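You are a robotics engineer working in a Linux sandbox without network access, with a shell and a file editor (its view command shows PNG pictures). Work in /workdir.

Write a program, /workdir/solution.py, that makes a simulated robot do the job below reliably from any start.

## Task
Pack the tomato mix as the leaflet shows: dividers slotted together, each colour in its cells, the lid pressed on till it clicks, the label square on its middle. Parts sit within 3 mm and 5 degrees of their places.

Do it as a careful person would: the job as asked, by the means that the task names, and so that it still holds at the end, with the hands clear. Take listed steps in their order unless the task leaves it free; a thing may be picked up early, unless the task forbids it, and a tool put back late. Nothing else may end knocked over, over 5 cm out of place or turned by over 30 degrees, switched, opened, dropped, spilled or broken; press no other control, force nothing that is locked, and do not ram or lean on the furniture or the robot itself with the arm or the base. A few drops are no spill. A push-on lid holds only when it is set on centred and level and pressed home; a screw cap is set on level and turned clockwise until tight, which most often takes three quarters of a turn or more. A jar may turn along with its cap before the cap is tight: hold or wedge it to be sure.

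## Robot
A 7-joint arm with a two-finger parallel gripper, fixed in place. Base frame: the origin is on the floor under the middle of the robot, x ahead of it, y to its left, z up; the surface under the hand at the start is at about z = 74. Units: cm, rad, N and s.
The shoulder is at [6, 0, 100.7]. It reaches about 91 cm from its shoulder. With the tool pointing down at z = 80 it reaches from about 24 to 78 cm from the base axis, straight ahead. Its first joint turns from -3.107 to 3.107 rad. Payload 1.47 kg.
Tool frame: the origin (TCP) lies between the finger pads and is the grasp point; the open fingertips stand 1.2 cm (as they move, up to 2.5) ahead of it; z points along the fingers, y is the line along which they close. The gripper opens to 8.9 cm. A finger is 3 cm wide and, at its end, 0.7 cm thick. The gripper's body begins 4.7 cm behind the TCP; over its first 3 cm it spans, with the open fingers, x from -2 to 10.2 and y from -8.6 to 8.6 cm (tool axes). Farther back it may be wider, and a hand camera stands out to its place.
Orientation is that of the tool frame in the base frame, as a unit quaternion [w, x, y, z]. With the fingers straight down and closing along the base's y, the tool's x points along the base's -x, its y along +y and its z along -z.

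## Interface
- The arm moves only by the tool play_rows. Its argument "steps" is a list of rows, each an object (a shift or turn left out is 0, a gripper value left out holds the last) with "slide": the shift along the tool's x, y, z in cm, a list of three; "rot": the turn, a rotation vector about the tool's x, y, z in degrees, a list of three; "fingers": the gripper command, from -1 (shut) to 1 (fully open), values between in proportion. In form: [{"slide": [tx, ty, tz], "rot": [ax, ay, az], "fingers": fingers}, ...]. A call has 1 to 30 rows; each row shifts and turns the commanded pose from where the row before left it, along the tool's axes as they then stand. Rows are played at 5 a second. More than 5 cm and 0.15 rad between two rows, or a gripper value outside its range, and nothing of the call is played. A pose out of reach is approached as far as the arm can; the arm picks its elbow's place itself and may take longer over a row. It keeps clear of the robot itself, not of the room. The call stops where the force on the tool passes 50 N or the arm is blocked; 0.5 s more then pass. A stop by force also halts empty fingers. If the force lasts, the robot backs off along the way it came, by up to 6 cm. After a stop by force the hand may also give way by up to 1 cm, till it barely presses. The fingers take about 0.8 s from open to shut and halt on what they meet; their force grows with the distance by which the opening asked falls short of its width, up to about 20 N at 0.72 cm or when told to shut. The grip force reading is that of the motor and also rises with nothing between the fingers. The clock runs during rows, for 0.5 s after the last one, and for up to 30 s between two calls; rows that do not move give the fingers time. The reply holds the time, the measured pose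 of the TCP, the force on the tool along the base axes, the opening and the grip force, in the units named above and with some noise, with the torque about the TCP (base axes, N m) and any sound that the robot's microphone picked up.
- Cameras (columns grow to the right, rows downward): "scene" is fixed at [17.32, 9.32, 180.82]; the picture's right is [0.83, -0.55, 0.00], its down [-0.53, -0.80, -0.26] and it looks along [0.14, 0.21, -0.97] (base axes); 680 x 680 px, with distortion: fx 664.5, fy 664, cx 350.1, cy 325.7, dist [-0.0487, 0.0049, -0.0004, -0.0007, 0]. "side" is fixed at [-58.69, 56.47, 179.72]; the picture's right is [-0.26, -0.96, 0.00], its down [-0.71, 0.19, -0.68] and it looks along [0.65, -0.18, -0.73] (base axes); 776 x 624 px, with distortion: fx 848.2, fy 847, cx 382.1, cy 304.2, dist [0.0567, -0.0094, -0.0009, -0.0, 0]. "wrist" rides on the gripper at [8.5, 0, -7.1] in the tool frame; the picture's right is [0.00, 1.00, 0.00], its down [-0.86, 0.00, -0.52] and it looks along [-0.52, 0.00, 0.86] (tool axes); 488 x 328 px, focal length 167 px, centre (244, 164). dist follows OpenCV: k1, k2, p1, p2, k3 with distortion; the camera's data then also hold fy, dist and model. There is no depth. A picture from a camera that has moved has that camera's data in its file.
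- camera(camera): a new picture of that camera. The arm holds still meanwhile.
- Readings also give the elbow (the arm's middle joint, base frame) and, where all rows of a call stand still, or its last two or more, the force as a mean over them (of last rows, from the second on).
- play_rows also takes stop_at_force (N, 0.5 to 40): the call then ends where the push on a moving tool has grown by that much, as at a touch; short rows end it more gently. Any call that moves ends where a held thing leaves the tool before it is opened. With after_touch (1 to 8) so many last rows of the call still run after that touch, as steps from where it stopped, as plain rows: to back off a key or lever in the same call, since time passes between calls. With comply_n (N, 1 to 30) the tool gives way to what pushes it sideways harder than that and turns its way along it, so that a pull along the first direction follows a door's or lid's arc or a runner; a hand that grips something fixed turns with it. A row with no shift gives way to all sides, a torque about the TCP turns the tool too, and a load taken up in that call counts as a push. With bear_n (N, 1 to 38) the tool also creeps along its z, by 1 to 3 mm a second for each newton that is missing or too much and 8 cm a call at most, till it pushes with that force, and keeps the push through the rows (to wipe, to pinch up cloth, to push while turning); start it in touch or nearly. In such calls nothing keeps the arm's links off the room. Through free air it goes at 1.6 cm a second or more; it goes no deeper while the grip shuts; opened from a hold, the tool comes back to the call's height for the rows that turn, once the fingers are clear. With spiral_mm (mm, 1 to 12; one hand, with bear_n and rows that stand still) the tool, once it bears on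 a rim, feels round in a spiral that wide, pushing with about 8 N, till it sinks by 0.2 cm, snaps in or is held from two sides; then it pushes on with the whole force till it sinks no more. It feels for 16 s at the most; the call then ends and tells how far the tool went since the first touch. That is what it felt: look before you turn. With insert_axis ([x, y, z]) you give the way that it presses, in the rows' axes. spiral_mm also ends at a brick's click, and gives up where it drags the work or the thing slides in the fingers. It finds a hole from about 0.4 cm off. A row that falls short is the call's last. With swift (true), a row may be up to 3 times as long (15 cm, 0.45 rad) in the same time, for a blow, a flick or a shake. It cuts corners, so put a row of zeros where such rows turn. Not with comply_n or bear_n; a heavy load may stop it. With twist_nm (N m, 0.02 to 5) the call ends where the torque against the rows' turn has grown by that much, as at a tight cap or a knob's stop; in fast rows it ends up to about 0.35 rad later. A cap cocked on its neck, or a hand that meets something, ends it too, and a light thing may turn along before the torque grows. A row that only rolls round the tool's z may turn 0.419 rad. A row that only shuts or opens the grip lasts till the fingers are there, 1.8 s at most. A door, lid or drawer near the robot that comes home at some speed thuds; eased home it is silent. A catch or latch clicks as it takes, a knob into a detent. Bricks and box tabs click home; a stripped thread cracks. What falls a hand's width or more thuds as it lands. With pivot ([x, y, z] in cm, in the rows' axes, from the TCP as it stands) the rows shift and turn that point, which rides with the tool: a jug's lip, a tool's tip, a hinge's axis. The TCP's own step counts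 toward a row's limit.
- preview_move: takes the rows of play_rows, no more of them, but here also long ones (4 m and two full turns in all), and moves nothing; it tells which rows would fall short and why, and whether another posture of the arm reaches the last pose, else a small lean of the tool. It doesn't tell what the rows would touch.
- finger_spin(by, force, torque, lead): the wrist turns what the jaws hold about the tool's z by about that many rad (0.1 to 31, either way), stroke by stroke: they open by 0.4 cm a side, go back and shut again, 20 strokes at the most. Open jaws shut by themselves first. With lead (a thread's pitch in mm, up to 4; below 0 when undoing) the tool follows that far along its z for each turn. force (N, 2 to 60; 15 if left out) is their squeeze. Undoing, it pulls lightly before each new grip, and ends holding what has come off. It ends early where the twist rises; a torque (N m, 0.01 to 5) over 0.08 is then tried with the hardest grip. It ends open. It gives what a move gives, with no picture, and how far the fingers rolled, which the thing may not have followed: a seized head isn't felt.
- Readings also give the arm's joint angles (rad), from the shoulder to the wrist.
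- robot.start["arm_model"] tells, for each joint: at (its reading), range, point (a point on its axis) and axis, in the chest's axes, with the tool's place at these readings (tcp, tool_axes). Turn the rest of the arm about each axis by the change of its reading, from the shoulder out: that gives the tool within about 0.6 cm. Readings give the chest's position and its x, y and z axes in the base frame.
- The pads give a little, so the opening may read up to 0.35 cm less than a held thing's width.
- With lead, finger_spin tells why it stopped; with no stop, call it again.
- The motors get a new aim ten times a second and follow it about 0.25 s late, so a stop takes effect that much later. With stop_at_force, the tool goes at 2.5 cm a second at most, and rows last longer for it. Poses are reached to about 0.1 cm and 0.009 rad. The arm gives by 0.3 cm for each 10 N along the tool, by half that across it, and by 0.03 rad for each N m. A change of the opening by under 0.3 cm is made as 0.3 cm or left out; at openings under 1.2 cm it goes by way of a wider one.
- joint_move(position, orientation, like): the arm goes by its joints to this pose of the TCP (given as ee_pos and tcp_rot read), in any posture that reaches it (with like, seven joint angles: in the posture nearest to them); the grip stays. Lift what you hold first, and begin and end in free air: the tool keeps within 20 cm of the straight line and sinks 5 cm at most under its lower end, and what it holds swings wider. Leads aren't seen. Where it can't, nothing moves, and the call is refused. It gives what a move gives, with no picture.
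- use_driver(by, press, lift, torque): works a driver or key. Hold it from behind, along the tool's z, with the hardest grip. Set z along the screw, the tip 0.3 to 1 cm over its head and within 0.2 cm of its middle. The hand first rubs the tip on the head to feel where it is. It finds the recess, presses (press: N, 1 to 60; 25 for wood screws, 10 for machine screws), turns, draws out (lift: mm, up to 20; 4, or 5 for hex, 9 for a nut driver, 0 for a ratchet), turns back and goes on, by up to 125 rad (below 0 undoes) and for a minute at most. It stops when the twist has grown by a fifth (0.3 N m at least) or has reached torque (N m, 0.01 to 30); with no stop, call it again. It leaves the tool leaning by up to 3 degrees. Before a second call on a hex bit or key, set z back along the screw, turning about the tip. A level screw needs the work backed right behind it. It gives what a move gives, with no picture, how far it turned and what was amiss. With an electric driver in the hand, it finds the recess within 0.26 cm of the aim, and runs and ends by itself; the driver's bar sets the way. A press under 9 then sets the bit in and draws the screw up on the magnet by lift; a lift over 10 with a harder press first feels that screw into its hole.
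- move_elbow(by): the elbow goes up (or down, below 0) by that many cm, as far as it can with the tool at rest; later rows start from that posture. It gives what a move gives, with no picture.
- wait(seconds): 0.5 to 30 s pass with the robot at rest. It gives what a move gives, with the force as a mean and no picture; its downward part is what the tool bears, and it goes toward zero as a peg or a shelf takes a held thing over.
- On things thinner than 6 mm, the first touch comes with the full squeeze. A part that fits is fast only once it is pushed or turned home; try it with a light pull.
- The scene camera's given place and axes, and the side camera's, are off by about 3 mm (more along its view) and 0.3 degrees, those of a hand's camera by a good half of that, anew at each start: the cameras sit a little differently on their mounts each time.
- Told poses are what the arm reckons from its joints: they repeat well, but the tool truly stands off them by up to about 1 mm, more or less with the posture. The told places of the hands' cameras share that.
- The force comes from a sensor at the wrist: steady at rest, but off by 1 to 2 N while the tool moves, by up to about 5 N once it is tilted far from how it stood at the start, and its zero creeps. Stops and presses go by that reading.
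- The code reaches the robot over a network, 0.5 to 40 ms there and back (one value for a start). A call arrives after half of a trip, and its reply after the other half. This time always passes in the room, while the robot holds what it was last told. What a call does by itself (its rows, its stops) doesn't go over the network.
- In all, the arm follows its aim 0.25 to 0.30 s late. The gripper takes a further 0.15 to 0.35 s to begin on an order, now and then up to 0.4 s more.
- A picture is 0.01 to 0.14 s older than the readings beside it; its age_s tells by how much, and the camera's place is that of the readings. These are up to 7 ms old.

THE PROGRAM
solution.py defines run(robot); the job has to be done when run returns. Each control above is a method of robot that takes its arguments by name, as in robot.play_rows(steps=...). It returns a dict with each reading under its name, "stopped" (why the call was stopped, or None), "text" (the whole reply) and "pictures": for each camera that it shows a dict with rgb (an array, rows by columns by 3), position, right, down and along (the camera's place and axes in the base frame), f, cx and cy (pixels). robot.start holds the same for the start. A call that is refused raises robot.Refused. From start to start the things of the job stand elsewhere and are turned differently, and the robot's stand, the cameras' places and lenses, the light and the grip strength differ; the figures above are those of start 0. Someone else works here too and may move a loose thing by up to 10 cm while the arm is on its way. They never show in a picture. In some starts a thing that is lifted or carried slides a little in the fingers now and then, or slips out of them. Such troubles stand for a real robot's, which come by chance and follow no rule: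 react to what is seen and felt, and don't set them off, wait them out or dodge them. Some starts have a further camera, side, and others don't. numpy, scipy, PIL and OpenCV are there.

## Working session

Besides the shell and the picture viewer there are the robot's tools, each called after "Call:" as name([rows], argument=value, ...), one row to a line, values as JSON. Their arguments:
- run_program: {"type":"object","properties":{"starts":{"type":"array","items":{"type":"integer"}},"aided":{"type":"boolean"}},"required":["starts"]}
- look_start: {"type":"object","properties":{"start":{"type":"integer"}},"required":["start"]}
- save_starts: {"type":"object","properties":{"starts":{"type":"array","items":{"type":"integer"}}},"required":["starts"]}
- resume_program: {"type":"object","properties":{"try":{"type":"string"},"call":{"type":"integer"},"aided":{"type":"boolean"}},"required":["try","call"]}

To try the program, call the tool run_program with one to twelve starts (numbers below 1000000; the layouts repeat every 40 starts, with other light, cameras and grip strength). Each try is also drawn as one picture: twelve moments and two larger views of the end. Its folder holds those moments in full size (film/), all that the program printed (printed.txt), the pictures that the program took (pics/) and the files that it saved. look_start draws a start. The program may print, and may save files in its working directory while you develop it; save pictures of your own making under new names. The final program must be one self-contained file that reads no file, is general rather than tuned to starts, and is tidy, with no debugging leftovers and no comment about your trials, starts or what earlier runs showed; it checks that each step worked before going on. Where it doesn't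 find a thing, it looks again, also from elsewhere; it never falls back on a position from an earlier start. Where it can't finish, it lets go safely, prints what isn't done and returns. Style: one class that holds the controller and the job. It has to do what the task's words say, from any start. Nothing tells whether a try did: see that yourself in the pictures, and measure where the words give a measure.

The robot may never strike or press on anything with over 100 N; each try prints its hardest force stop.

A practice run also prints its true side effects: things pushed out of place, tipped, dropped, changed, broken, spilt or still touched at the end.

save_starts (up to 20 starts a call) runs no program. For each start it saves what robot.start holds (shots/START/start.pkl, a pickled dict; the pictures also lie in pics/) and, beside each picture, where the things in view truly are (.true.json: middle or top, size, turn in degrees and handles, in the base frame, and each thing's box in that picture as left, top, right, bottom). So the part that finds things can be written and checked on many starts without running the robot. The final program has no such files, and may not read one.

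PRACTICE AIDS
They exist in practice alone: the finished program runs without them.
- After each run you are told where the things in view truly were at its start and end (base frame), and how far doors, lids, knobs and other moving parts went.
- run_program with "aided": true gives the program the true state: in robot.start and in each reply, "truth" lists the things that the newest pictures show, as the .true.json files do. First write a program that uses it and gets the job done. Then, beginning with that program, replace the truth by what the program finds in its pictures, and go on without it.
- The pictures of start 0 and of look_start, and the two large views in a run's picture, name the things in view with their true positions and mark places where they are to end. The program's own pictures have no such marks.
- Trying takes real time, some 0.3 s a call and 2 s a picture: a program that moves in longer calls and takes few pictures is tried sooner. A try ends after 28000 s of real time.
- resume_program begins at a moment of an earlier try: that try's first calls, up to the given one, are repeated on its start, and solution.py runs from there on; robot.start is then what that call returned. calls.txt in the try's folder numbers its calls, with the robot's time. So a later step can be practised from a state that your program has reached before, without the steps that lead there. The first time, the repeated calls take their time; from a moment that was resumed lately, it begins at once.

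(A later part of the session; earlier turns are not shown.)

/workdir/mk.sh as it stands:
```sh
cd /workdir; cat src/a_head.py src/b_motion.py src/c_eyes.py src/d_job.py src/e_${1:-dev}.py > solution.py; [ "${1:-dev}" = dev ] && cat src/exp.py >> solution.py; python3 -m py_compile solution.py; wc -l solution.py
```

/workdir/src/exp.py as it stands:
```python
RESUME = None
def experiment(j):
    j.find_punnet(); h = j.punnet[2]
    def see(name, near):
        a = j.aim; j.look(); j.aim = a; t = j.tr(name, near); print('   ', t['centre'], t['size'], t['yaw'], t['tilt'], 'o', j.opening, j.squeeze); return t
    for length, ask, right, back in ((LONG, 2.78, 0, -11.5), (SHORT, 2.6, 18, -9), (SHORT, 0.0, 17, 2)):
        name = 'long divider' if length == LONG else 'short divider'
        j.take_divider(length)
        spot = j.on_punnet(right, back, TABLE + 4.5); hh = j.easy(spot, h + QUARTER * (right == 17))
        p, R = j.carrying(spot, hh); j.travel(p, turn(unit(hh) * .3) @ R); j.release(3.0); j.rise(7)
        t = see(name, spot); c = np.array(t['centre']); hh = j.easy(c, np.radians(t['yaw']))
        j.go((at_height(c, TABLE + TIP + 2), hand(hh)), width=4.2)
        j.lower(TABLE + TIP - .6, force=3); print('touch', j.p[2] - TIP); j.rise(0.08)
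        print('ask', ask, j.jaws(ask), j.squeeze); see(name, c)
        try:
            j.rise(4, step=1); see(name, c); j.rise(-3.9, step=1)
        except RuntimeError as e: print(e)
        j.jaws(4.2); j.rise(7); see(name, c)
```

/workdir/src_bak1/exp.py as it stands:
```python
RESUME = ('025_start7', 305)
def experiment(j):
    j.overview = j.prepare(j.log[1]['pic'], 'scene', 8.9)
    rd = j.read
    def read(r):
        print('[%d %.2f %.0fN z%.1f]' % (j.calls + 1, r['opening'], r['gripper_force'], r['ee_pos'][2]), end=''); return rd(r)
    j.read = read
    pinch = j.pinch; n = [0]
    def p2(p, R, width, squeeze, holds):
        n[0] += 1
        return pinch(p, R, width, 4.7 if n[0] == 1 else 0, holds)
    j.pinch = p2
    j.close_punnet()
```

Call:
run_program(starts=[16], aided=true)

```text
start 16: the program ran to its end; ended at 125 s after 103 calls; force stops 0; side effects: none; picture: runs/041_start16/film.png
truly, at the start (base frame, cm): long divider middle [46.6, -27.4, 76.1], turned -89.0 degrees; short divider middle [34.6, -27.5, 76.1], turned -89.0 degrees; short divider middle [38.6, -27.5, 76.1], turned -89.0 degrees; short divider middle [42.6, -27.4, 76.1], turned -89.0 degrees; cocktail tomato middle [41.2, 20.2, 76.0], turned 170.0 degrees; cocktail tomato middle [55.7, 24.6, 76.0], turned -143.0 degrees; cocktail tomato middle [35.6, 28.1, 76.0], turned -96.0 degrees; cocktail tomato middle [47.9, 19.0, 76.0], turned -49.0 degrees; cocktail tomato middle [54.6, 17.9, 76.0], turned -2.0 degrees; cocktail tomato middle [42.3, 26.9, 76.0], turned 45.0 degrees; cocktail tomato middle [49.0, 25.7, 76.0], turned 92.0 degrees; cocktail tomato middle [34.5, 21.4, 76.0], turned 139.0 degrees; tomato label middle [40.0, 41.8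, 81.0], turned -106.0 degrees; domed lid middle [63.7, -37.7, 75.0], turned -128.0 degrees; cell punnet middle [45.5, -2.5, 76.6], turned -90.0 degrees; pulp tray middle [45.1, 23.0, 74.7], turned -100.0 degrees
truly, at the end (base frame, cm): long divider middle [33.4, -2.5, 74.1], turned -90.0 degrees; short divider middle [34.7, -27.5, 76.1], turned -89.0 degrees; short divider middle [47.5, -16.7, 74.1], turned 0.0 degrees; short divider middle [36.5, -20.5, 75.6], turned -91.0 degrees; cocktail tomato middle [41.2, 20.2, 76.0], turned 170.0 degrees; cocktail tomato middle [55.7, 24.6, 76.0], turned -143.0 degrees; cocktail tomato middle [35.6, 28.1, 76.0], turned -96.0 degrees; cocktail tomato middle [47.9, 19.0, 76.0], turned -49.0 degrees; cocktail tomato middle [54.6, 17.9, 76.0], turned -2.0 degrees; cocktail tomato middle [42.3, 26.9, 76.0], turned 45.0 degrees; cocktail tomato middle [49.0, 25.7, 76.0], turned 92.0 degrees; cocktail tomato middle [34.5, 21.4, 76.0], turned 139.0 degrees; tomato label middle [40.0, 41.8, 81.0], turned -106.0 degrees; domed lid middle [63.7, -37.7, 75.0], turned -128.0 degrees; divider rack middle [40.7, -27.4, 74.7], turned -89.0 degrees; cell punnet middle [45.5, -2.5, 76.6], turned -90.0 degrees
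k 2.6 3.0 19.4
    [36.5, -20.5, 75.6] [9.3, 0.2, 3.0] -91.0 90 o 3.0 19.2
    [36.5, -20.5, 79.6] [9.3, 0.2, 3.0] -91.0 90 o 3.0 19.7
    [36.5, -20.5, 75.6] [9.3, 0.2, 3.0] -91.0 90 o 4.24 0.1
    [47.5, -16.7, 74.1] [9.3, 0.2, 3.0] 0.0 90 o 3.0 0.0
   experiment touch 1.56touch 74.96
ask 0.0 0.0 18.0
    [47.5, -16.7, 74.1] [9.3, 0.2, 3.0] 0.0 90 o 0.0 18.2
    [47.5, -16.7, 74.1] [9.3, 0.2, 3.0] 0.0 90 o 0.0 18.3
    [47.5, -16.7, 74.1] [9.3, 0.2, 3.0] 0.0 90 o 4.2 0.0
t 124.8 calls 103 []
```

```bash
cd /workdir; grep -v '^ *$' runs/041*/printed.txt | cut -c1-200
```

```text
    [33.4, -2.5, 74.1] [19.0, 0.2, 3.0] -90.0 90 o 3.0 0.1
   experiment touch 0.53touch 73.92999999999999
ask 2.78 3.0 19.0
    [33.4, -2.5, 74.1] [19.0, 0.2, 3.0] -90.0 90 o 3.0 18.8
    [33.4, -2.4, 78.1] [19.0, 0.2, 3.0] -90.0 90 o 3.0 19.2
    [33.4, -2.5, 74.1] [19.0, 0.2, 3.0] -90.0 90 o 4.24 0.0
    [36.5, -20.5, 75.6] [9.3, 0.2, 3.0] -91.0 90 o 3.0 0.1
   experiment touch 2.04touch 75.44
ask 2.6 3.0 19.4
    [36.5, -20.5, 75.6] [9.3, 0.2, 3.0] -91.0 90 o 3.0 19.2
    [36.5, -20.5, 79.6] [9.3, 0.2, 3.0] -91.0 90 o 3.0 19.7
    [36.5, -20.5, 75.6] [9.3, 0.2, 3.0] -91.0 90 o 4.24 0.1
    [47.5, -16.7, 74.1] [9.3, 0.2, 3.0] 0.0 90 o 3.0 0.0
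   experiment touch 1.56touch 74.96
ask 0.0 0.0 18.0
    [47.5, -16.7, 74.1] [9.3, 0.2, 3.0] 0.0 90 o 0.0 18.2
    [47.5, -16.7, 74.1] [9.3, 0.2, 3.0] 0.0 90 o 0.0 18.3
    [47.5, -16.7, 74.1] [9.3, 0.2, 3.0] 0.0 90 o 4.2 0.0
t 124.8 calls 103 []
```

```bash
cd /workdir; printf 'RESUME = ("", 0)\n' > src/exp.py; sh mk.sh
```

```text
1279 solution.py
```

Call:
run_program(starts=[6,17,19,20,21,22,23,24,25,26,27,28], aided=true)

```text
start 6: the program ran to its end; ended at 447 s after 331 calls; force stops 0; side effects: none; picture: runs/042_start6/film.png
truly, at the start (base frame, cm): long divider middle [52.0, 20.8, 76.1], turned -14.0 degrees; short divider middle [49.1, 9.2, 76.1], turned -14.0 degrees; short divider middle [50.1, 13.1, 76.1], turned -14.0 degrees; short divider middle [51.0, 17.0, 76.1], turned -14.0 degrees; cocktail tomato middle [14.8, 47.1, 76.0], turned -133.0 degrees; cocktail tomato middle [19.0, 61.7, 76.0], turned -86.0 degrees; cocktail tomato middle [5.2, 46.8, 76.0], turned -39.0 degrees; cocktail tomato middle [19.4, 52.1, 76.0], turned 8.0 degrees; cocktail tomato middle [24.0, 57.1, 76.0], turned 55.0 degrees; cocktail tomato middle [9.8, 51.7, 76.0], turned 102.0 degrees; cocktail tomato middle [14.4, 56.7, 76.0], turned 149.0 degrees; cocktail tomato middle [10.2, 42.1, 76.0], turned -164.0 degrees; tomato label middle [13.5, 69.1, 81.0], turned -14.0 degrees; domed lid middle [46.9, 48.8, 75.0], turned -43.0 degrees; divider rack middle [50.6, 15.0, 74.7], turned -14.0 degrees; cell punnet middle [33.9, 37.5, 76.6], turned -45.0 degrees
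truly, at the end (base frame, cm): long divider middle [34.1, 37.6, 76.5], turned 135.0 degrees; short divider middle [30.7, 41.0, 76.5], turned 45.0 degrees; short divider middle [37.5, 34.1, 76.5], turned 45.0 degrees; short divider middle [34.1, 37.5, 76.5], turned 45.0 degrees; cocktail tomato middle [27.4, 40.8, 76.6], turned -173.0 degrees; cocktail tomato middle [40.6, 34.0, 76.6], turned -119.0 degrees; cocktail tomato middle [30.7, 44.3, 76.6], turned -86.0 degrees; cocktail tomato middle [37.3, 30.7, 76.6], turned -28.0 degrees; cocktail tomato middle [34.1, 34.0, 76.6], turned 28.0 degrees; cocktail tomato middle [34.2, 40.9, 76.6], turned 61.0 degrees; cocktail tomato middle [37.4, 37.6, 76.6], turned 117.0 degrees; cocktail tomato middle [30.8, 37.4, 76.6], turned 152.0 degrees; tomato label middle [34.2, 37.6, 80.0], turned -45.0 degrees; domed lid middle [34.1, 37.5, 79.0], turned -45.0 degrees; cell punnet middle [34.1, 37.5, 76.6], turned -45.0 degrees; pulp tray middle [14.6, 51.9, 74.7], turned -43.0 degrees
lean 0 w 6.8 True 10N o4.56   held corr 0.00 err [-0.16  0.05  0.14] tilt 0   held corr 0.00 err [-0.16 -0.    0.15] tilt 0 T78.14   heard snap call 277

   label skew 0 pitch 20 [ 1.6  0.6 -0.   2.3  0.3 -1.  -1.6] [ 0.12 -0.01  0.1 ] bent [0.08 0.07] true [-0.08  0.39] punnet [0.09 0.04] true [-0.08 -0.04] seen [0.   0.13]  => label (0.00 0.14 z80.0 y0 t0) lid (0.00 0.00 z79.0 y0 t0)
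The tomato mix is packed.
t 446.7 calls 331 [0, 43, 67, 91, 115, 133, 151, 169, 187, 205, 223, 241, 259, 279]

start 17: the program ran to its end; ended at 462 s after 348 calls; force stops 0; side effects: none; picture: runs/042_start17/film.png
truly, at the start (base frame, cm): long divider middle [68.1, 14.9, 76.1], turned -31.0 degrees; short divider middle [61.9, 4.6, 76.1], turned -31.0 degrees; short divider middle [64.0, 8.0, 76.1], turned -31.0 degrees; short divider middle [66.0, 11.5, 76.1], turned -31.0 degrees; cocktail tomato middle [30.4, 46.3, 76.0], turned -137.0 degrees; cocktail tomato middle [35.7, 60.6, 76.0], turned -90.0 degrees; cocktail tomato middle [20.8, 46.6, 76.0], turned -43.0 degrees; cocktail tomato middle [35.4, 51.0, 76.0], turned 4.0 degrees; cocktail tomato middle [40.3, 55.6, 76.0], turned 51.0 degrees; cocktail tomato middle [25.8, 51.3, 76.0], turned 98.0 degrees; cocktail tomato middle [30.7, 56.0, 76.0], turned 145.0 degrees; cocktail tomato middle [25.5, 41.7, 76.0], turned -168.0 degrees; tomato label middle [10.6, 59.4, 81.0], turned -38.0 degrees; domed lid middle [79.7, 25.4, 75.0], turned -37.0 degrees; pulp tray middle [30.6, 51.1, 74.7], turned -47.0 degrees
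truly, at the end (base frame, cm): long divider middle [48.1, 37.7, 76.5], turned -45.0 degrees; short divider middle [44.7, 41.1, 76.5], turned 45.0 degrees; short divider middle [48.1, 37.7, 76.5], turned 45.0 degrees; short divider middle [51.5, 34.3, 76.5], turned 45.0 degrees; cocktail tomato middle [41.3, 41.0, 76.6], turned -154.0 degrees; cocktail tomato middle [54.8, 34.2, 76.6], turned -104.0 degrees; cocktail tomato middle [44.7, 44.5, 76.6], turned -64.0 degrees; cocktail tomato middle [51.5, 30.9, 76.6], turned -12.0 degrees; cocktail tomato middle [48.0, 34.3, 76.6], turned 42.0 degrees; cocktail tomato middle [48.1, 41.1, 76.6], turned 80.0 degrees; cocktail tomato middle [51.5, 37.8, 76.6], turned 117.0 degrees; cocktail tomato middle [44.7, 37.7, 76.6], turned 172.0 degrees; tomato label middle [48.2, 37.8, 80.0], turned -45.0 degrees; domed lid middle [48.1, 37.7, 79.0], turned -45.0 degrees; cell punnet middle [48.1, 37.7, 76.6], turned -45.0 degrees; pulp tray middle [30.6, 51.1, 74.7], turned -47.0 degrees
 6.8 True 27N o5.20   held corr 0.00 err [ 0.18 -0.06  0.01] tilt 0   held corr 0.00 err [ 0.19 -0.01  0.01] tilt 0 T78.45 T78.02   heard snap call 294

   label skew 0 pitch 30 [ 1.   0.1  0.8  2.4 -1.8  0.8  0.8] [-0.02  0.08  0.1 ] bent [0.03 0.04] true [0.04 0.53] punnet [ 0.04 -0.03] true [ 0.04 -0.03] seen [0.02 0.1 ]  => label (-0.00 0.14 z80.0 y0 t0) lid (0.00 0.00 z79.0 y0 t0)
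The tomato mix is packed.
t 461.5 calls 348 [0, 43, 67, 91, 115, 133, 151, 169, 187, 205, 223, 241, 259, 296]

start 19: the program ran to its end; ended at 525 s after 380 calls; force stops 0; side effects: mix label is still touched; picture: runs/042_start19/film.png
truly, at the start (base frame, cm): long divider middle [46.0, -28.0, 76.1], turned -95.0 degrees; short divider middle [34.0, -27.0, 76.1], turned -95.0 degrees; short divider middle [38.0, -27.3, 76.1], turned -95.0 degrees; short divider middle [42.0, -27.7, 76.1], turned -95.0 degrees; cocktail tomato middle [38.1, 21.8, 76.0], turned -177.0 degrees; cocktail tomato middle [51.3, 29.4, 76.0], turned -130.0 degrees; cocktail tomato middle [30.9, 28.2, 76.0], turned -83.0 degrees; cocktail tomato middle [44.9, 22.2, 76.0], turned -36.0 degrees; cocktail tomato middle [51.7, 22.6, 76.0], turned 11.0 degrees; cocktail tomato middle [37.7, 28.6, 76.0], turned 58.0 degrees; cocktail tomato middle [44.5, 29.0, 76.0], turned 105.0 degrees; cocktail tomato middle [31.3, 21.4, 76.0], turned 152.0 degrees; tomato label middle [45.7, 39.7, 81.0], turned -59.0 degrees; domed lid middle [56.1, -23.9, 75.0], turned -88.0 degrees; narrow label dispenser middle [50.6, 42.6, 77.6], turned -59.0 degrees; pulp tray middle [41.3, 25.4, 74.7], turned -87.0 degrees
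truly, at the end (base frame, cm): long divider middle [45.7, 2.7, 76.5], turned 90.0 degrees; short divider middle [45.7, 7.5, 76.5], turned 0.0 degrees; short divider middle [45.6, 2.6, 76.5], turned 0.0 degrees; short divider middle [45.7, -2.2, 76.5], turned 0.0 degrees; cocktail tomato middle [43.3, 9.9, 76.6], turned 140.0 degrees; cocktail tomato middle [48.1, -4.5, 76.6], turned -163.0 degrees; cocktail tomato middle [48.1, 9.9, 76.6], turned -133.0 degrees; cocktail tomato middle [43.0, -4.5, 76.6], turned -75.0 degrees; cocktail tomato middle [43.2, 0.2, 76.6], turned -13.0 degrees; cocktail tomato middle [48.1, 4.9, 76.6], turned 15.0 degrees; cocktail tomato middle [48.1, 0.2, 76.6], turned 76.0 degrees; cocktail tomato middle [43.4, 5.0, 76.6], turned 104.0 degrees; tomato label middle [35.8, 30.0, 106.0], turned -128.0 degrees; domed lid middle [45.6, 2.6, 79.0], turned 90.0 degrees; pulp tray middle [41.3, 25.4, 74.7], turned -87.0 degrees; narrow label dispenser middle [50.7, 42.6, 77.6], turned -59.0 degrees
 -0.2]
 seen None  => label (-5.20 -4.09 z86.5 y18 t108) lid (0.00 0.00 z79.0 y0 t0)
label: it is nowhere to be seen
   MISHAP at call 351 log 64 [ 39.   26.  108.8] [ 0.4 -0.6  0.2  2.4  0.2  0.8 -0.2]
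 seen None  => label (-5.11 -4.09 z86.6 y24 t112) lid (0.00 0.00 z79.0 y0 t0)
label: it is nowhere to be seen
   MISHAP at call 376 log 71 [ 38.8  26.2 108.8] [ 0.4 -0.6  0.2  2.4  0.2  0.8 -0.2]
Not done: label
t 524.6 calls 378 [0, 43, 67, 91, 115, 133, 151, 169, 187, 205, 223, 241, 259, 279]

start 20: the program ran to its end; ended at 489 s after 346 calls; force stops 0; side effects: none; picture: runs/042_start20/film.png
truly, at the start (base frame, cm): long divider middle [54.3, 20.1, 76.1], turned -56.0 degrees; short divider middle [44.4, 13.4, 76.1], turned -56.0 degrees; short divider middle [47.7, 15.6, 76.1], turned -56.0 degrees; short divider middle [51.0, 17.9, 76.1], turned -56.0 degrees; cocktail tomato middle [17.9, 55.2, 76.0], turned -143.0 degrees; cocktail tomato middle [24.7, 68.8, 76.0], turned -96.0 degrees; cocktail tomato middle [8.4, 56.6, 76.0], turned -49.0 degrees; cocktail tomato middle [23.3, 59.3, 76.0], turned -2.0 degrees; cocktail tomato middle [28.8, 63.4, 76.0], turned 45.0 degrees; cocktail tomato middle [13.8, 60.7, 76.0], turned 92.0 degrees; cocktail tomato middle [19.3, 64.7, 76.0], turned 139.0 degrees; cocktail tomato middle [12.4, 51.1, 76.0], turned -174.0 degrees; tomato label middle [6.4, 71.0, 81.0], turned -53.0 degrees; domed lid middle [79.2, 35.2, 75.0], turned 39.0 degrees; cell punnet middle [37.5, 41.0, 76.6], turned -45.0 degrees; divider rack middle [49.4, 16.7, 74.7], turned -56.0 degrees
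truly, at the end (base frame, cm): long divider middle [37.4, 41.2, 76.5], turned 135.0 degrees; short divider middle [34.0, 44.6, 76.5], turned 45.0 degrees; short divider middle [40.9, 37.8, 76.5], turned 45.0 degrees; short divider middle [37.4, 41.2, 76.5], turned 45.0 degrees; cocktail tomato middle [30.7, 44.5, 76.6], turned -170.0 degrees; cocktail tomato middle [44.2, 37.7, 76.6], turned -129.0 degrees; cocktail tomato middle [34.1, 47.9, 76.6], turned -95.0 degrees; cocktail tomato middle [40.9, 34.4, 76.6], turned -25.0 degrees; cocktail tomato middle [37.5, 37.7, 76.6], turned 17.0 degrees; cocktail tomato middle [37.5, 44.5, 76.6], turned 52.0 degrees; cocktail tomato middle [40.8, 41.2, 76.6], turned 107.0 degrees; cocktail tomato middle [34.2, 41.1, 76.6], turned 153.0 degrees; tomato label middle [37.4, 41.3, 80.0], turned -45.0 degrees; domed lid middle [37.5, 41.2, 79.0], turned 135.0 degrees; cell punnet middle [37.5, 41.2, 76.6], turned -45.0 degrees; divider rack middle [49.3, 16.7, 74.7], turned -56.0 degrees
ean 0 w 6.8 True 22N o5.21   held corr 0.00 err [-0.07  0.03  0.05] tilt 0   held corr 0.00 err [-0.07  0.02  0.02] tilt 0 T78.10   heard snap call 292

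   label skew 0 pitch 20 [ 1.4  0.8  0.8  1.7 -1.9  1.5  0.7] [-0.05 -0.09  0.1 ] bent [0.15 0.51] true [0.12 0.55] punnet [0.03 0.01] true [-0.02  0.12] seen [-0.12  0.29]  => label (-0.14 0.00 z80.0 y0 t0) lid (0.00 0.00 z79.0 y0 t0)
The tomato mix is packed.
t 489.2 calls 346 [0, 43, 67, 91, 116, 134, 152, 170, 188, 206, 224, 242, 260, 294]

start 21: the program ran to its end; ended at 454 s after 331 calls; force stops 0; side effects: none; picture: runs/042_start21/film.png
truly, at the start (base frame, cm): long divider middle [43.6, -32.7, 76.1], turned -112.0 degrees; short divider middle [32.5, -28.2, 76.1], turned -112.0 degrees; short divider middle [36.2, -29.7, 76.1], turned -112.0 degrees; short divider middle [39.9, -31.2, 76.1], turned -112.0 degrees; cocktail tomato middle [39.7, 20.1, 76.0], turned -178.0 degrees; cocktail tomato middle [53.1, 27.3, 76.0], turned -131.0 degrees; cocktail tomato middle [32.7, 26.7, 76.0], turned -84.0 degrees; cocktail tomato middle [46.5, 20.3, 76.0], turned -37.0 degrees; cocktail tomato middle [53.3, 20.5, 76.0], turned 10.0 degrees; cocktail tomato middle [39.5, 26.9, 76.0], turned 57.0 degrees; cocktail tomato middle [46.3, 27.1, 76.0], turned 104.0 degrees; cocktail tomato middle [32.9, 19.9, 76.0], turned 151.0 degrees; tomato label middle [39.0, 42.0, 81.0], turned -118.0 degrees; domed lid middle [65.5, -35.6, 75.0], turned 175.0 degrees; narrow label dispenser middle [44.0, 39.3, 77.6], turned -118.0 degrees; pulp tray middle [43.0, 23.6, 74.7], turned -88.0 degrees
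truly, at the end (base frame, cm): long divider middle [45.6, -2.6, 76.5], turned -90.0 degrees; short divider middle [45.6, -7.4, 76.5], turned 0.0 degrees; short divider middle [45.6, -2.5, 76.5], turned 0.0 degrees; short divider middle [45.6, 2.3, 76.5], turned 0.0 degrees; cocktail tomato middle [43.2, 4.6, 76.6], turned 145.0 degrees; cocktail tomato middle [48.0, -9.7, 76.6], turned -162.0 degrees; cocktail tomato middle [48.1, 4.4, 76.6], turned -131.0 degrees; cocktail tomato middle [43.2, -9.6, 76.6], turned -69.0 degrees; cocktail tomato middle [43.2, -5.0, 76.6], turned -11.0 degrees; cocktail tomato middle [48.0, -0.2, 76.6], turned 17.0 degrees; cocktail tomato middle [48.1, -5.0, 76.6], turned 77.0 degrees; cocktail tomato middle [43.3, -0.2, 76.6], turned 105.0 degrees; tomato label middle [45.9, -2.4, 80.0], turned -90.0 degrees; domed lid middle [45.6, -2.5, 79.0], turned 90.0 degrees; cell punnet middle [45.6, -2.5, 76.6], turned -90.0 degrees; pulp tray middle [43.0, 23.6, 74.7], turned -88.0 degrees
 69 lean 0 w 6.8 True 6N o4.64   held corr 0.00 err [0.09 0.01 0.07] tilt 0   held corr 0.00 err [ 0.07 -0.02  0.11] tilt 0 T78.05   heard snap call 277

   label skew 0 pitch 20 [ 1.5  0.6 -0.   1.7 -1.   1.6  0.8] [0.05 0.11 0.1 ] bent [0.17 0.01] true [0.04 0.38] punnet [ 0.06 -0.01] true [-0.05 -0.12] seen [-0.14  0.22]  => label (-0.10 0.30 z80.0 y0 t0) lid (0.00 0.00 z79.0 y0 t0)
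The tomato mix is packed.
t 453.7 calls 331 [0, 43, 67, 91, 115, 133, 151, 169, 187, 205, 223, 241, 259, 279]

start 22: the program ran to its end; ended at 455 s after 331 calls; force stops 0; side effects: none; picture: runs/042_start22/film.png
truly, at the start (base frame, cm): long divider middle [52.2, 20.5, 76.1], turned -46.0 degrees; short divider middle [43.6, 12.1, 76.1], turned -46.0 degrees; short divider middle [46.5, 14.9, 76.1], turned -46.0 degrees; short divider middle [49.3, 17.7, 76.1], turned -46.0 degrees; cocktail tomato middle [16.4, 51.6, 76.0], turned -131.0 degrees; cocktail tomato middle [20.1, 66.3, 76.0], turned -84.0 degrees; cocktail tomato middle [6.8, 50.9, 76.0], turned -37.0 degrees; cocktail tomato middle [20.8, 56.7, 76.0], turned 10.0 degrees; cocktail tomato middle [25.3, 61.9, 76.0], turned 57.0 degrees; cocktail tomato middle [11.2, 56.0, 76.0], turned 104.0 degrees; cocktail tomato middle [15.7, 61.2, 76.0], turned 151.0 degrees; cocktail tomato middle [11.9, 46.4, 76.0], turned -162.0 degrees; tomato label middle [20.3, 76.0, 81.0], turned -46.0 degrees; domed lid middle [55.7, 46.5, 75.0], turned -55.0 degrees; cell punnet middle [37.5, 41.0, 76.6], turned -45.0 degrees; divider rack middle [47.9, 16.3, 74.7], turned -46.0 degrees
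truly, at the end (base frame, cm): long divider middle [37.4, 41.2, 76.5], turned 135.0 degrees; short divider middle [40.8, 37.8, 76.5], turned 45.0 degrees; short divider middle [37.4, 41.2, 76.5], turned 45.0 degrees; short divider middle [34.0, 44.7, 76.5], turned 45.0 degrees; cocktail tomato middle [30.8, 44.6, 76.6], turned -172.0 degrees; cocktail tomato middle [44.1, 37.8, 76.6], turned -117.0 degrees; cocktail tomato middle [34.0, 48.1, 76.6], turned -82.0 degrees; cocktail tomato middle [40.6, 34.4, 76.6], turned -26.0 degrees; cocktail tomato middle [37.4, 37.9, 76.6], turned 30.0 degrees; cocktail tomato middle [37.4, 44.6, 76.6], turned 65.0 degrees; cocktail tomato middle [40.8, 41.3, 76.6], turned 121.0 degrees; cocktail tomato middle [34.1, 41.3, 76.6], turned 156.0 degrees; tomato label middle [37.5, 41.2, 80.0], turned -46.0 degrees; domed lid middle [37.5, 41.2, 79.0], turned -45.0 degrees; cell punnet middle [37.5, 41.2, 76.6], turned -45.0 degrees; divider rack middle [47.9, 16.2, 74.7], turned -46.0 degrees
lean 0 w 6.8 True 6N o4.68   held corr 0.00 err [ 0.12 -0.02  0.06] tilt 0   held corr 0.00 err [ 0.12  0.   -0.01] tilt 0 T78.05   heard snap call 277

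   label skew 0 pitch 20 [ 1.6  0.6 -0.   1.7 -1.8  0.8  0.7] [-0.03  0.07  0.1 ] bent [0.08 0.1 ] true [0.07 0.42] punnet [0.02 0.07] true [ 0.07 -0.01] seen [-0.01  0.  ]  => label (0.00 0.00 z80.0 y-1 t0) lid (0.00 0.00 z79.0 y0 t0)
The tomato mix is packed.
t 455.1 calls 331 [0, 43, 67, 91, 115, 133, 151, 169, 187, 205, 223, 241, 259, 279]

start 23: the program ran to its end; ended at 442 s after 331 calls; force stops 0; side effects: none; picture: runs/042_start23/film.png
truly, at the start (base frame, cm): long divider middle [69.1, 14.6, 76.1], turned -60.0 degrees; short divider middle [58.7, 8.6, 76.1], turned -60.0 degrees; short divider middle [62.2, 10.6, 76.1], turned -60.0 degrees; short divider middle [65.7, 12.6, 76.1], turned -60.0 degrees; cocktail tomato middle [30.7, 47.3, 76.0], turned -134.0 degrees; cocktail tomato middle [35.2, 61.8, 76.0], turned -87.0 degrees; cocktail tomato middle [21.1, 47.1, 76.0], turned -40.0 degrees; cocktail tomato middle [35.4, 52.2, 76.0], turned 7.0 degrees; cocktail tomato middle [40.1, 57.0, 76.0], turned 54.0 degrees; cocktail tomato middle [25.8, 52.0, 76.0], turned 101.0 degrees; cocktail tomato middle [30.5, 56.9, 76.0], turned 148.0 degrees; cocktail tomato middle [26.0, 42.4, 76.0], turned -165.0 degrees; tomato label middle [15.7, 57.8, 81.0], turned -30.0 degrees; domed lid middle [68.7, 32.9, 75.0], turned 134.0 degrees; cell punnet middle [44.5, 33.9, 76.6], turned -45.0 degrees; pulp tray middle [30.6, 52.1, 74.7], turned -44.0 degrees
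truly, at the end (base frame, cm): long divider middle [44.5, 34.1, 76.5], turned -45.0 degrees; short divider middle [41.1, 37.5, 76.5], turned 45.0 degrees; short divider middle [44.5, 34.1, 76.5], turned 45.0 degrees; short divider middle [47.9, 30.6, 76.5], turned 45.0 degrees; cocktail tomato middle [37.8, 37.4, 76.6], turned -151.0 degrees; cocktail tomato middle [51.2, 30.7, 76.6], turned -104.0 degrees; cocktail tomato middle [41.2, 40.8, 76.6], turned -62.0 degrees; cocktail tomato middle [47.8, 27.3, 76.6], turned -9.0 degrees; cocktail tomato middle [44.6, 30.7, 76.6], turned 45.0 degrees; cocktail tomato middle [44.7, 37.4, 76.6], turned 82.0 degrees; cocktail tomato middle [47.8, 34.0, 76.6], turned 123.0 degrees; cocktail tomato middle [41.2, 34.1, 76.6], turned 176.0 degrees; tomato label middle [44.4, 34.2, 80.0], turned -45.0 degrees; domed lid middle [44.5, 34.1, 79.0], turned 135.0 degrees; cell punnet middle [44.5, 34.1, 76.6], turned -45.0 degrees; pulp tray middle [30.6, 52.1, 74.7], turned -44.0 degrees
 71 lean 0 w 6.8 True 6N o4.61   held corr 0.00 err [0.06 0.01 0.07] tilt 0   held corr 0.00 err [ 0.12 -0.05  0.03] tilt 0 T78.08   heard snap call 277

   label skew 0 pitch 20 [ 1.6  0.  -0.   2.6 -2.3  0.8  1.2] [ 0.07 -0.05  0.1 ] bent [0.16 0.13] true [0.08 0.53] punnet [0.07 0.01] true [0.01 0.03] seen [-0.04  0.15]  => label (-0.14 -0.00 z80.0 y0 t0) lid (0.00 0.00 z79.0 y0 t0)
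The tomato mix is packed.
t 442.1 calls 331 [0, 43, 67, 91, 115, 133, 151, 169, 187, 205, 223, 241, 259, 279]

start 24: the program ran to its end; ended at 446 s after 331 calls; force stops 0; side effects: none; picture: runs/042_start24/film.png
truly, at the start (base frame, cm): long divider middle [56.0, 12.0, 76.1], turned -42.0 degrees; short divider middle [47.9, 3.0, 76.1], turned -42.0 degrees; short divider middle [50.6, 6.0, 76.1], turned -42.0 degrees; short divider middle [53.3, 9.0, 76.1], turned -42.0 degrees; cocktail tomato middle [22.5, 39.5, 76.0], turned -141.0 degrees; cocktail tomato middle [28.7, 53.4, 76.0], turned -94.0 degrees; cocktail tomato middle [12.9, 40.4, 76.0], turned -47.0 degrees; cocktail tomato middle [27.8, 43.8, 76.0], turned 0.0 degrees; cocktail tomato middle [33.0, 48.1, 76.0], turned 47.0 degrees; cocktail tomato middle [18.2, 44.7, 76.0], turned 94.0 degrees; cocktail tomato middle [23.5, 49.1, 76.0], turned 141.0 degrees; cocktail tomato middle [17.3, 35.2, 76.0], turned -172.0 degrees; tomato label middle [7.8, 52.8, 81.0], turned -23.0 degrees; domed lid middle [63.4, 25.3, 75.0], turned -136.0 degrees; cell punnet middle [41.0, 30.4, 76.6], turned -45.0 degrees; pulp tray middle [23.0, 44.3, 74.7], turned -51.0 degrees
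truly, at the end (base frame, cm): long divider middle [40.9, 30.4, 76.5], turned -45.0 degrees; short divider middle [37.5, 33.9, 76.5], turned 45.0 degrees; short divider middle [40.9, 30.5, 76.5], turned 45.0 degrees; short divider middle [44.4, 27.0, 76.5], turned 45.0 degrees; cocktail tomato middle [34.1, 33.9, 76.6], turned -166.0 degrees; cocktail tomato middle [47.5, 27.1, 76.6], turned -115.0 degrees; cocktail tomato middle [37.4, 37.3, 76.6], turned -83.0 degrees; cocktail tomato middle [44.3, 23.8, 76.6], turned -21.0 degrees; cocktail tomato middle [40.9, 27.1, 76.6], turned 33.0 degrees; cocktail tomato middle [40.8, 33.9, 76.6], turned 65.0 degrees; cocktail tomato middle [44.3, 30.5, 76.6], turned 120.0 degrees; cocktail tomato middle [37.6, 30.6, 76.6], turned 158.0 degrees; tomato label middle [40.9, 30.6, 80.0], turned -45.0 degrees; domed lid middle [41.0, 30.4, 79.0], turned 135.0 degrees; cell punnet middle [41.0, 30.4, 76.6], turned -45.0 degrees; pulp tray middle [23.0, 44.3, 74.7], turned -51.0 degrees
3 lean 0 w 6.8 True 5N o4.64   held corr 0.00 err [ 0.03 -0.05  0.09] tilt 0   held corr 0.00 err [ 0.05 -0.02  0.02] tilt 0 T78.01   heard snap call 277

   label skew 0 pitch 30 [ 2.1 -0.2 -0.4  2.7 -2.1  0.6  0.9] [-0.1   0.05  0.1 ] bent [0.18 0.07] true [0.14 0.51] punnet [0.03 0.01] true [0.07 0.01] seen [-0.04 -0.03]  => label (-0.21 0.07 z80.0 y0 t0) lid (0.00 0.00 z79.0 y0 t0)
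The tomato mix is packed.
t 446.2 calls 331 [0, 43, 67, 91, 115, 133, 151, 169, 187, 205, 223, 241, 259, 279]

start 25: the program ran to its end; ended at 458 s after 332 calls; force stops 0; side effects: none; picture: runs/042_start25/film.png
truly, at the start (base frame, cm): long divider middle [61.6, 25.8, 76.1], turned -58.0 degrees; short divider middle [51.4, 19.4, 76.1], turned -58.0 degrees; short divider middle [54.8, 21.5, 76.1], turned -58.0 degrees; short divider middle [58.2, 23.6, 76.1], turned -58.0 degrees; cocktail tomato middle [26.6, 56.5, 76.0], turned -136.0 degrees; cocktail tomato middle [31.6, 70.9, 76.0], turned -89.0 degrees; cocktail tomato middle [17.0, 56.6, 76.0], turned -42.0 degrees; cocktail tomato middle [31.5, 61.2, 76.0], turned 5.0 degrees; cocktail tomato middle [36.4, 66.0, 76.0], turned 52.0 degrees; cocktail tomato middle [21.9, 61.4, 76.0], turned 99.0 degrees; cocktail tomato middle [26.7, 66.1, 76.0], turned 146.0 degrees; cocktail tomato middle [21.7, 51.8, 76.0], turned -167.0 degrees; tomato label middle [13.2, 69.9, 81.0], turned -23.0 degrees; domed lid middle [70.2, 33.3, 75.0], turned 131.0 degrees
truly, at the end (base frame, cm): long divider middle [44.6, 48.3, 76.5], turned 135.0 degrees; short divider middle [48.0, 44.8, 76.5], turned 45.0 degrees; short divider middle [44.6, 48.3, 76.5], turned 45.0 degrees; short divider middle [41.1, 51.8, 76.5], turned 45.0 degrees; cocktail tomato middle [37.7, 51.7, 76.6], turned -164.0 degrees; cocktail tomato middle [51.4, 44.7, 76.6], turned -113.0 degrees; cocktail tomato middle [41.3, 54.9, 76.6], turned -74.0 degrees; cocktail tomato middle [47.9, 41.6, 76.6], turned -22.0 degrees; cocktail tomato middle [44.6, 45.0, 76.6], turned 34.0 degrees; cocktail tomato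 middle [44.7, 51.7, 76.6], turned 71.0 degrees; cocktail tomato middle [48.0, 48.3, 76.6], turned 113.0 degrees; cocktail tomato middle [41.3, 48.3, 76.6], turned 162.0 degrees; tomato label middle [44.7, 48.3, 80.0], turned -45.0 degrees; domed lid middle [44.5, 48.3, 79.0], turned -45.0 degrees; cell punnet middle [44.5, 48.3, 76.6], turned -45.0 degrees; pulp tray middle [26.7, 61.3, 74.7], turned -46.0 degrees
0 w 6.8 True 6N o4.61   held corr 0.00 err [-0.15 -0.04  0.01] tilt 0   held corr 0.00 err [-0.16  0.03  0.01] tilt 0 T78.02   heard snap call 278

   label skew 0 pitch 20 [ 1.4  0.7  0.4  2.1  0.7 -1.1 -2. ] [-0.06  0.02  0.1 ] bent [-0.14  0.03] true [-0.17  0.4 ] punnet [ 0.   -0.02] true [-0.03 -0.02] seen [-0.    0.17]  => label (0.14 0.14 z80.0 y0 t0) lid (0.00 0.00 z79.0 y0 t0)
The tomato mix is packed.
t 458.1 calls 332 [0, 43, 67, 91, 115, 133, 151, 169, 187, 205, 223, 241, 259, 280]

start 26: the program ran to its end; ended at 196 s after 110 calls; force stops 0; side effects: none; picture: runs/042_start26/film.png
truly, at the start (base frame, cm): long divider middle [75.7, 21.5, 76.1], turned -65.0 degrees; short divider middle [64.8, 16.4, 76.1], turned -65.0 degrees; short divider middle [68.4, 18.1, 76.1], turned -65.0 degrees; short divider middle [72.0, 19.8, 76.1], turned -65.0 degrees; cocktail tomato middle [31.2, 53.6, 76.0], turned -136.0 degrees; cocktail tomato middle [36.3, 67.9, 76.0], turned -89.0 degrees; cocktail tomato middle [21.6, 53.8, 76.0], turned -42.0 degrees; cocktail tomato middle [36.1, 58.3, 76.0], turned 5.0 degrees; cocktail tomato middle [41.0, 63.0, 76.0], turned 52.0 degrees; cocktail tomato middle [26.5, 58.5, 76.0], turned 99.0 degrees; cocktail tomato middle [31.4, 63.2, 76.0], turned 146.0 degrees; cocktail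 tomato middle [26.3, 48.9, 76.0], turned -167.0 degrees; tomato label middle [7.3, 63.3, 81.0], turned -73.0 degrees; domed lid middle [61.6, 45.5, 75.0], turned 133.0 degrees; narrow label dispenser middle [12.7, 65.0, 77.6], turned -73.0 degrees; pulp tray middle [31.3, 58.4, 74.7], turned -46.0 degrees
truly, at the end (base frame, cm): long divider middle [75.7, 21.5, 76.1], turned -65.0 degrees; short divider middle [64.8, 16.4, 76.1], turned -65.0 degrees; short divider middle [68.4, 18.1, 76.1], turned -65.0 degrees; short divider middle [72.0, 19.8, 76.1], turned -65.0 degrees; cocktail tomato middle [31.2, 53.6, 76.0], turned -136.0 degrees; cocktail tomato middle [36.3, 67.9, 76.0], turned -89.0 degrees; cocktail tomato middle [21.6, 53.8, 76.0], turned -42.0 degrees; cocktail tomato middle [36.1, 58.3, 76.0], turned 5.0 degrees; cocktail tomato middle [41.0, 63.0, 76.0], turned 52.0 degrees; cocktail tomato middle [26.5, 58.5, 76.0], turned 99.0 degrees; cocktail tomato middle [31.4, 63.2, 76.0], turned 146.0 degrees; cocktail tomato middle [26.3, 48.9, 76.0], turned -167.0 degrees; tomato label middle [7.3, 63.3, 81.0], turned -73.0 degrees; domed lid middle [61.6, 45.5, 75.0], turned 133.0 degrees; pulp tray middle [31.3, 58.4, 74.7], turned -46.0 degrees; narrow label dispenser middle [12.7, 65.0, 77.6], turned -73.0 degrees
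   MISHAP at call 86 log 25 [71.2 27.9 84.9] [ 0.6  1.1 -0.1  0.8 -0.4  1.3  1.7]
long divider: it is nowhere to be seen
   MISHAP at call 108 log 31 [ 19.5  39.7 108.8] [ 1.  -0.6  0.2  2.4  0.2  0.8 -0.2]
Not done: long divider, short divider 1, short divider 2, short divider 3, red tomato in row 1, yellow tomato in row 1, green tomato in row 1, orange tomato in row 1, green tomato in row 2, orange tomato in row 2, red tomato in row 2, yellow tomato in row 2, lid, label
t 195.5 calls 110 [0]

start 27: the program ran to its end; ended at 453 s after 331 calls; force stops 0; side effects: none; picture: runs/042_start27/film.png
truly, at the start (base frame, cm): long divider middle [53.8, 20.8, 76.1], turned -42.0 degrees; short divider middle [45.9, 11.9, 76.1], turned -42.0 degrees; short divider middle [48.5, 14.8, 76.1], turned -42.0 degrees; short divider middle [51.2, 17.8, 76.1], turned -42.0 degrees; cocktail tomato middle [17.1, 58.8, 76.0], turned -137.0 degrees; cocktail tomato middle [22.5, 73.0, 76.0], turned -90.0 degrees; cocktail tomato middle [7.5, 59.2, 76.0], turned -43.0 degrees; cocktail tomato middle [22.1, 63.4, 76.0], turned 4.0 degrees; cocktail tomato middle [27.1, 68.0, 76.0], turned 51.0 degrees; cocktail tomato middle [12.5, 63.8, 76.0], turned 98.0 degrees; cocktail tomato middle [17.5, 68.4, 76.0], turned 145.0 degrees; cocktail tomato middle [12.1, 54.2, 76.0], turned -168.0 degrees; tomato label middle [7.3, 75.1, 81.0], turned -32.0 degrees; domed lid middle [70.5, 36.8, 75.0], turned -97.0 degrees; cell punnet middle [33.9, 44.6, 76.6], turned -45.0 degrees; leaflet middle [52.8, 69.5, 87.3], turned -50.0 degrees
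truly, at the end (base frame, cm): long divider middle [34.0, 44.7, 76.5], turned 135.0 degrees; short divider middle [30.5, 48.1, 76.5], turned 45.0 degrees; short divider middle [37.4, 41.3, 76.5], turned 45.0 degrees; short divider middle [34.0, 44.7, 76.5], turned 45.0 degrees; cocktail tomato middle [27.2, 48.1, 76.6], turned -168.0 degrees; cocktail tomato middle [40.4, 41.3, 76.6], turned -126.0 degrees; cocktail tomato middle [30.4, 51.2, 76.6], turned -91.0 degrees; cocktail tomato middle [36.9, 37.9, 76.6], turned -27.0 degrees; cocktail tomato middle [33.9, 41.3, 76.6], turned 20.0 degrees; cocktail tomato middle [33.8, 48.0, 76.6], turned 57.0 degrees; cocktail tomato middle [37.2, 44.9, 76.6], turned 113.0 degrees; cocktail tomato middle [30.5, 44.8, 76.6], turned 153.0 degrees; tomato label middle [34.0, 44.8, 80.0], turned -45.0 degrees; domed lid middle [34.0, 44.7, 79.0], turned -45.0 degrees; cell punnet middle [34.0, 44.7, 76.6], turned -45.0 degrees; pulp tray middle [17.3, 63.6, 74.7], turned -47.0 degrees
 r 74 lean 10 w 6.8 True 5N o4.63   held corr 0.00 err [-0.01  0.    0.06] tilt 0   held corr 0.00 err [0.04 0.02 0.12] tilt 0 T78.12   heard snap call 277

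   label skew 0 pitch 20 [ 1.4  0.6  0.4  1.9 -2.   0.9  0.8] [-0.07 -0.03  0.1 ] bent [0.11 0.08] true [0.16 0.46] punnet [0.05 0.06] true [0.09 0.1 ] seen [0.01 0.33]  => label (-0.07 0.07 z80.0 y0 t0) lid (0.00 0.00 z79.0 y0 t0)
The tomato mix is packed.
t 452.8 calls 331 [0, 43, 67, 91, 115, 133, 151, 169, 187, 205, 223, 241, 259, 279]

start 28: the program ran to its end; ended at 543 s after 416 calls; force stops 0; side effects: none; picture: runs/042_start28/film.png
truly, at the start (base frame, cm): long divider middle [58.6, 8.2, 76.1], turned -42.0 degrees; short divider middle [50.6, -0.7, 76.1], turned -42.0 degrees; short divider middle [53.3, 2.2, 76.1], turned -42.0 degrees; short divider middle [55.9, 5.2, 76.1], turned -42.0 degrees; cocktail tomato middle [20.8, 42.3, 76.0], turned -128.0 degrees; cocktail tomato middle [23.8, 57.2, 76.0], turned -81.0 degrees; cocktail tomato middle [11.2, 41.2, 76.0], turned -34.0 degrees; cocktail tomato middle [25.0, 47.7, 76.0], turned 13.0 degrees; cocktail tomato middle [29.2, 53.0, 76.0], turned 60.0 degrees; cocktail tomato middle [15.4, 46.5, 76.0], turned 107.0 degrees; cocktail tomato middle [19.6, 51.9, 76.0], turned 154.0 degrees; cocktail tomato middle [16.6, 37.0, 76.0], turned -159.0 degrees; tomato label middle [8.0, 62.7, 81.0], turned -70.0 degrees; domed lid middle [82.1, 20.8, 75.0], turned -119.0 degrees; pulp tray middle [20.2, 47.1, 74.7], turned -38.0 degrees; narrow label dispenser middle [13.3, 64.6, 77.6], turned -70.0 degrees
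truly, at the end (base frame, cm): long divider middle [41.0, 30.6, 76.5], turned -45.0 degrees; short divider middle [41.0, 30.6, 76.5], turned 45.0 degrees; short divider middle [37.6, 34.0, 76.5], turned 45.0 degrees; short divider middle [44.5, 27.1, 76.5], turned 45.0 degrees; cocktail tomato middle [34.3, 33.9, 76.6], turned -154.0 degrees; cocktail tomato middle [47.7, 27.1, 76.6], turned -106.0 degrees; cocktail tomato middle [37.5, 37.2, 76.6], turned -68.0 degrees; cocktail tomato middle [44.4, 23.8, 76.6], turned -11.0 degrees; cocktail tomato middle [41.0, 27.2, 76.6], turned 42.0 degrees; cocktail tomato middle [41.0, 33.9, 76.6], turned 76.0 degrees; cocktail tomato middle [44.4, 30.6, 76.6], turned 117.0 degrees; cocktail tomato middle [37.6, 30.6, 76.6], turned 172.0 degrees; tomato label middle [41.7, 31.5, 80.0], turned -46.0 degrees; domed lid middle [41.0, 30.6, 79.0], turned 135.0 degrees; cell punnet middle [41.0, 30.6, 76.6], turned -45.0 degrees; pulp tray middle [20.2, 47.1, 74.7], turned -38.0 degrees
ddle of the lid
   MISHAP at call 393 log 60 [38.8 28.4 89. ] [ 1.  -0.  -0.3  2.3 -0.   0.9 -0.1]
 seen [-0.12  1.33]  => label (-0.13 1.13 z80.0 y-1 t0) lid (0.00 0.00 z79.0 y0 t0)
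 seen [-0.14  1.31]  => label (-0.13 1.13 z80.0 y-1 t0) lid (0.00 0.00 z79.0 y0 t0)
label: it is not square on the middle of the lid
   MISHAP at call 414 log 62 [38.8 28.4 88.9] [ 1.  -0.  -0.3  2.3  0.   0.9 -0.1]
Not done: label
t 543.4 calls 416 [0, 43, 67, 97, 121, 139, 157, 175, 193, 211, 229, 247, 265, 299]
```

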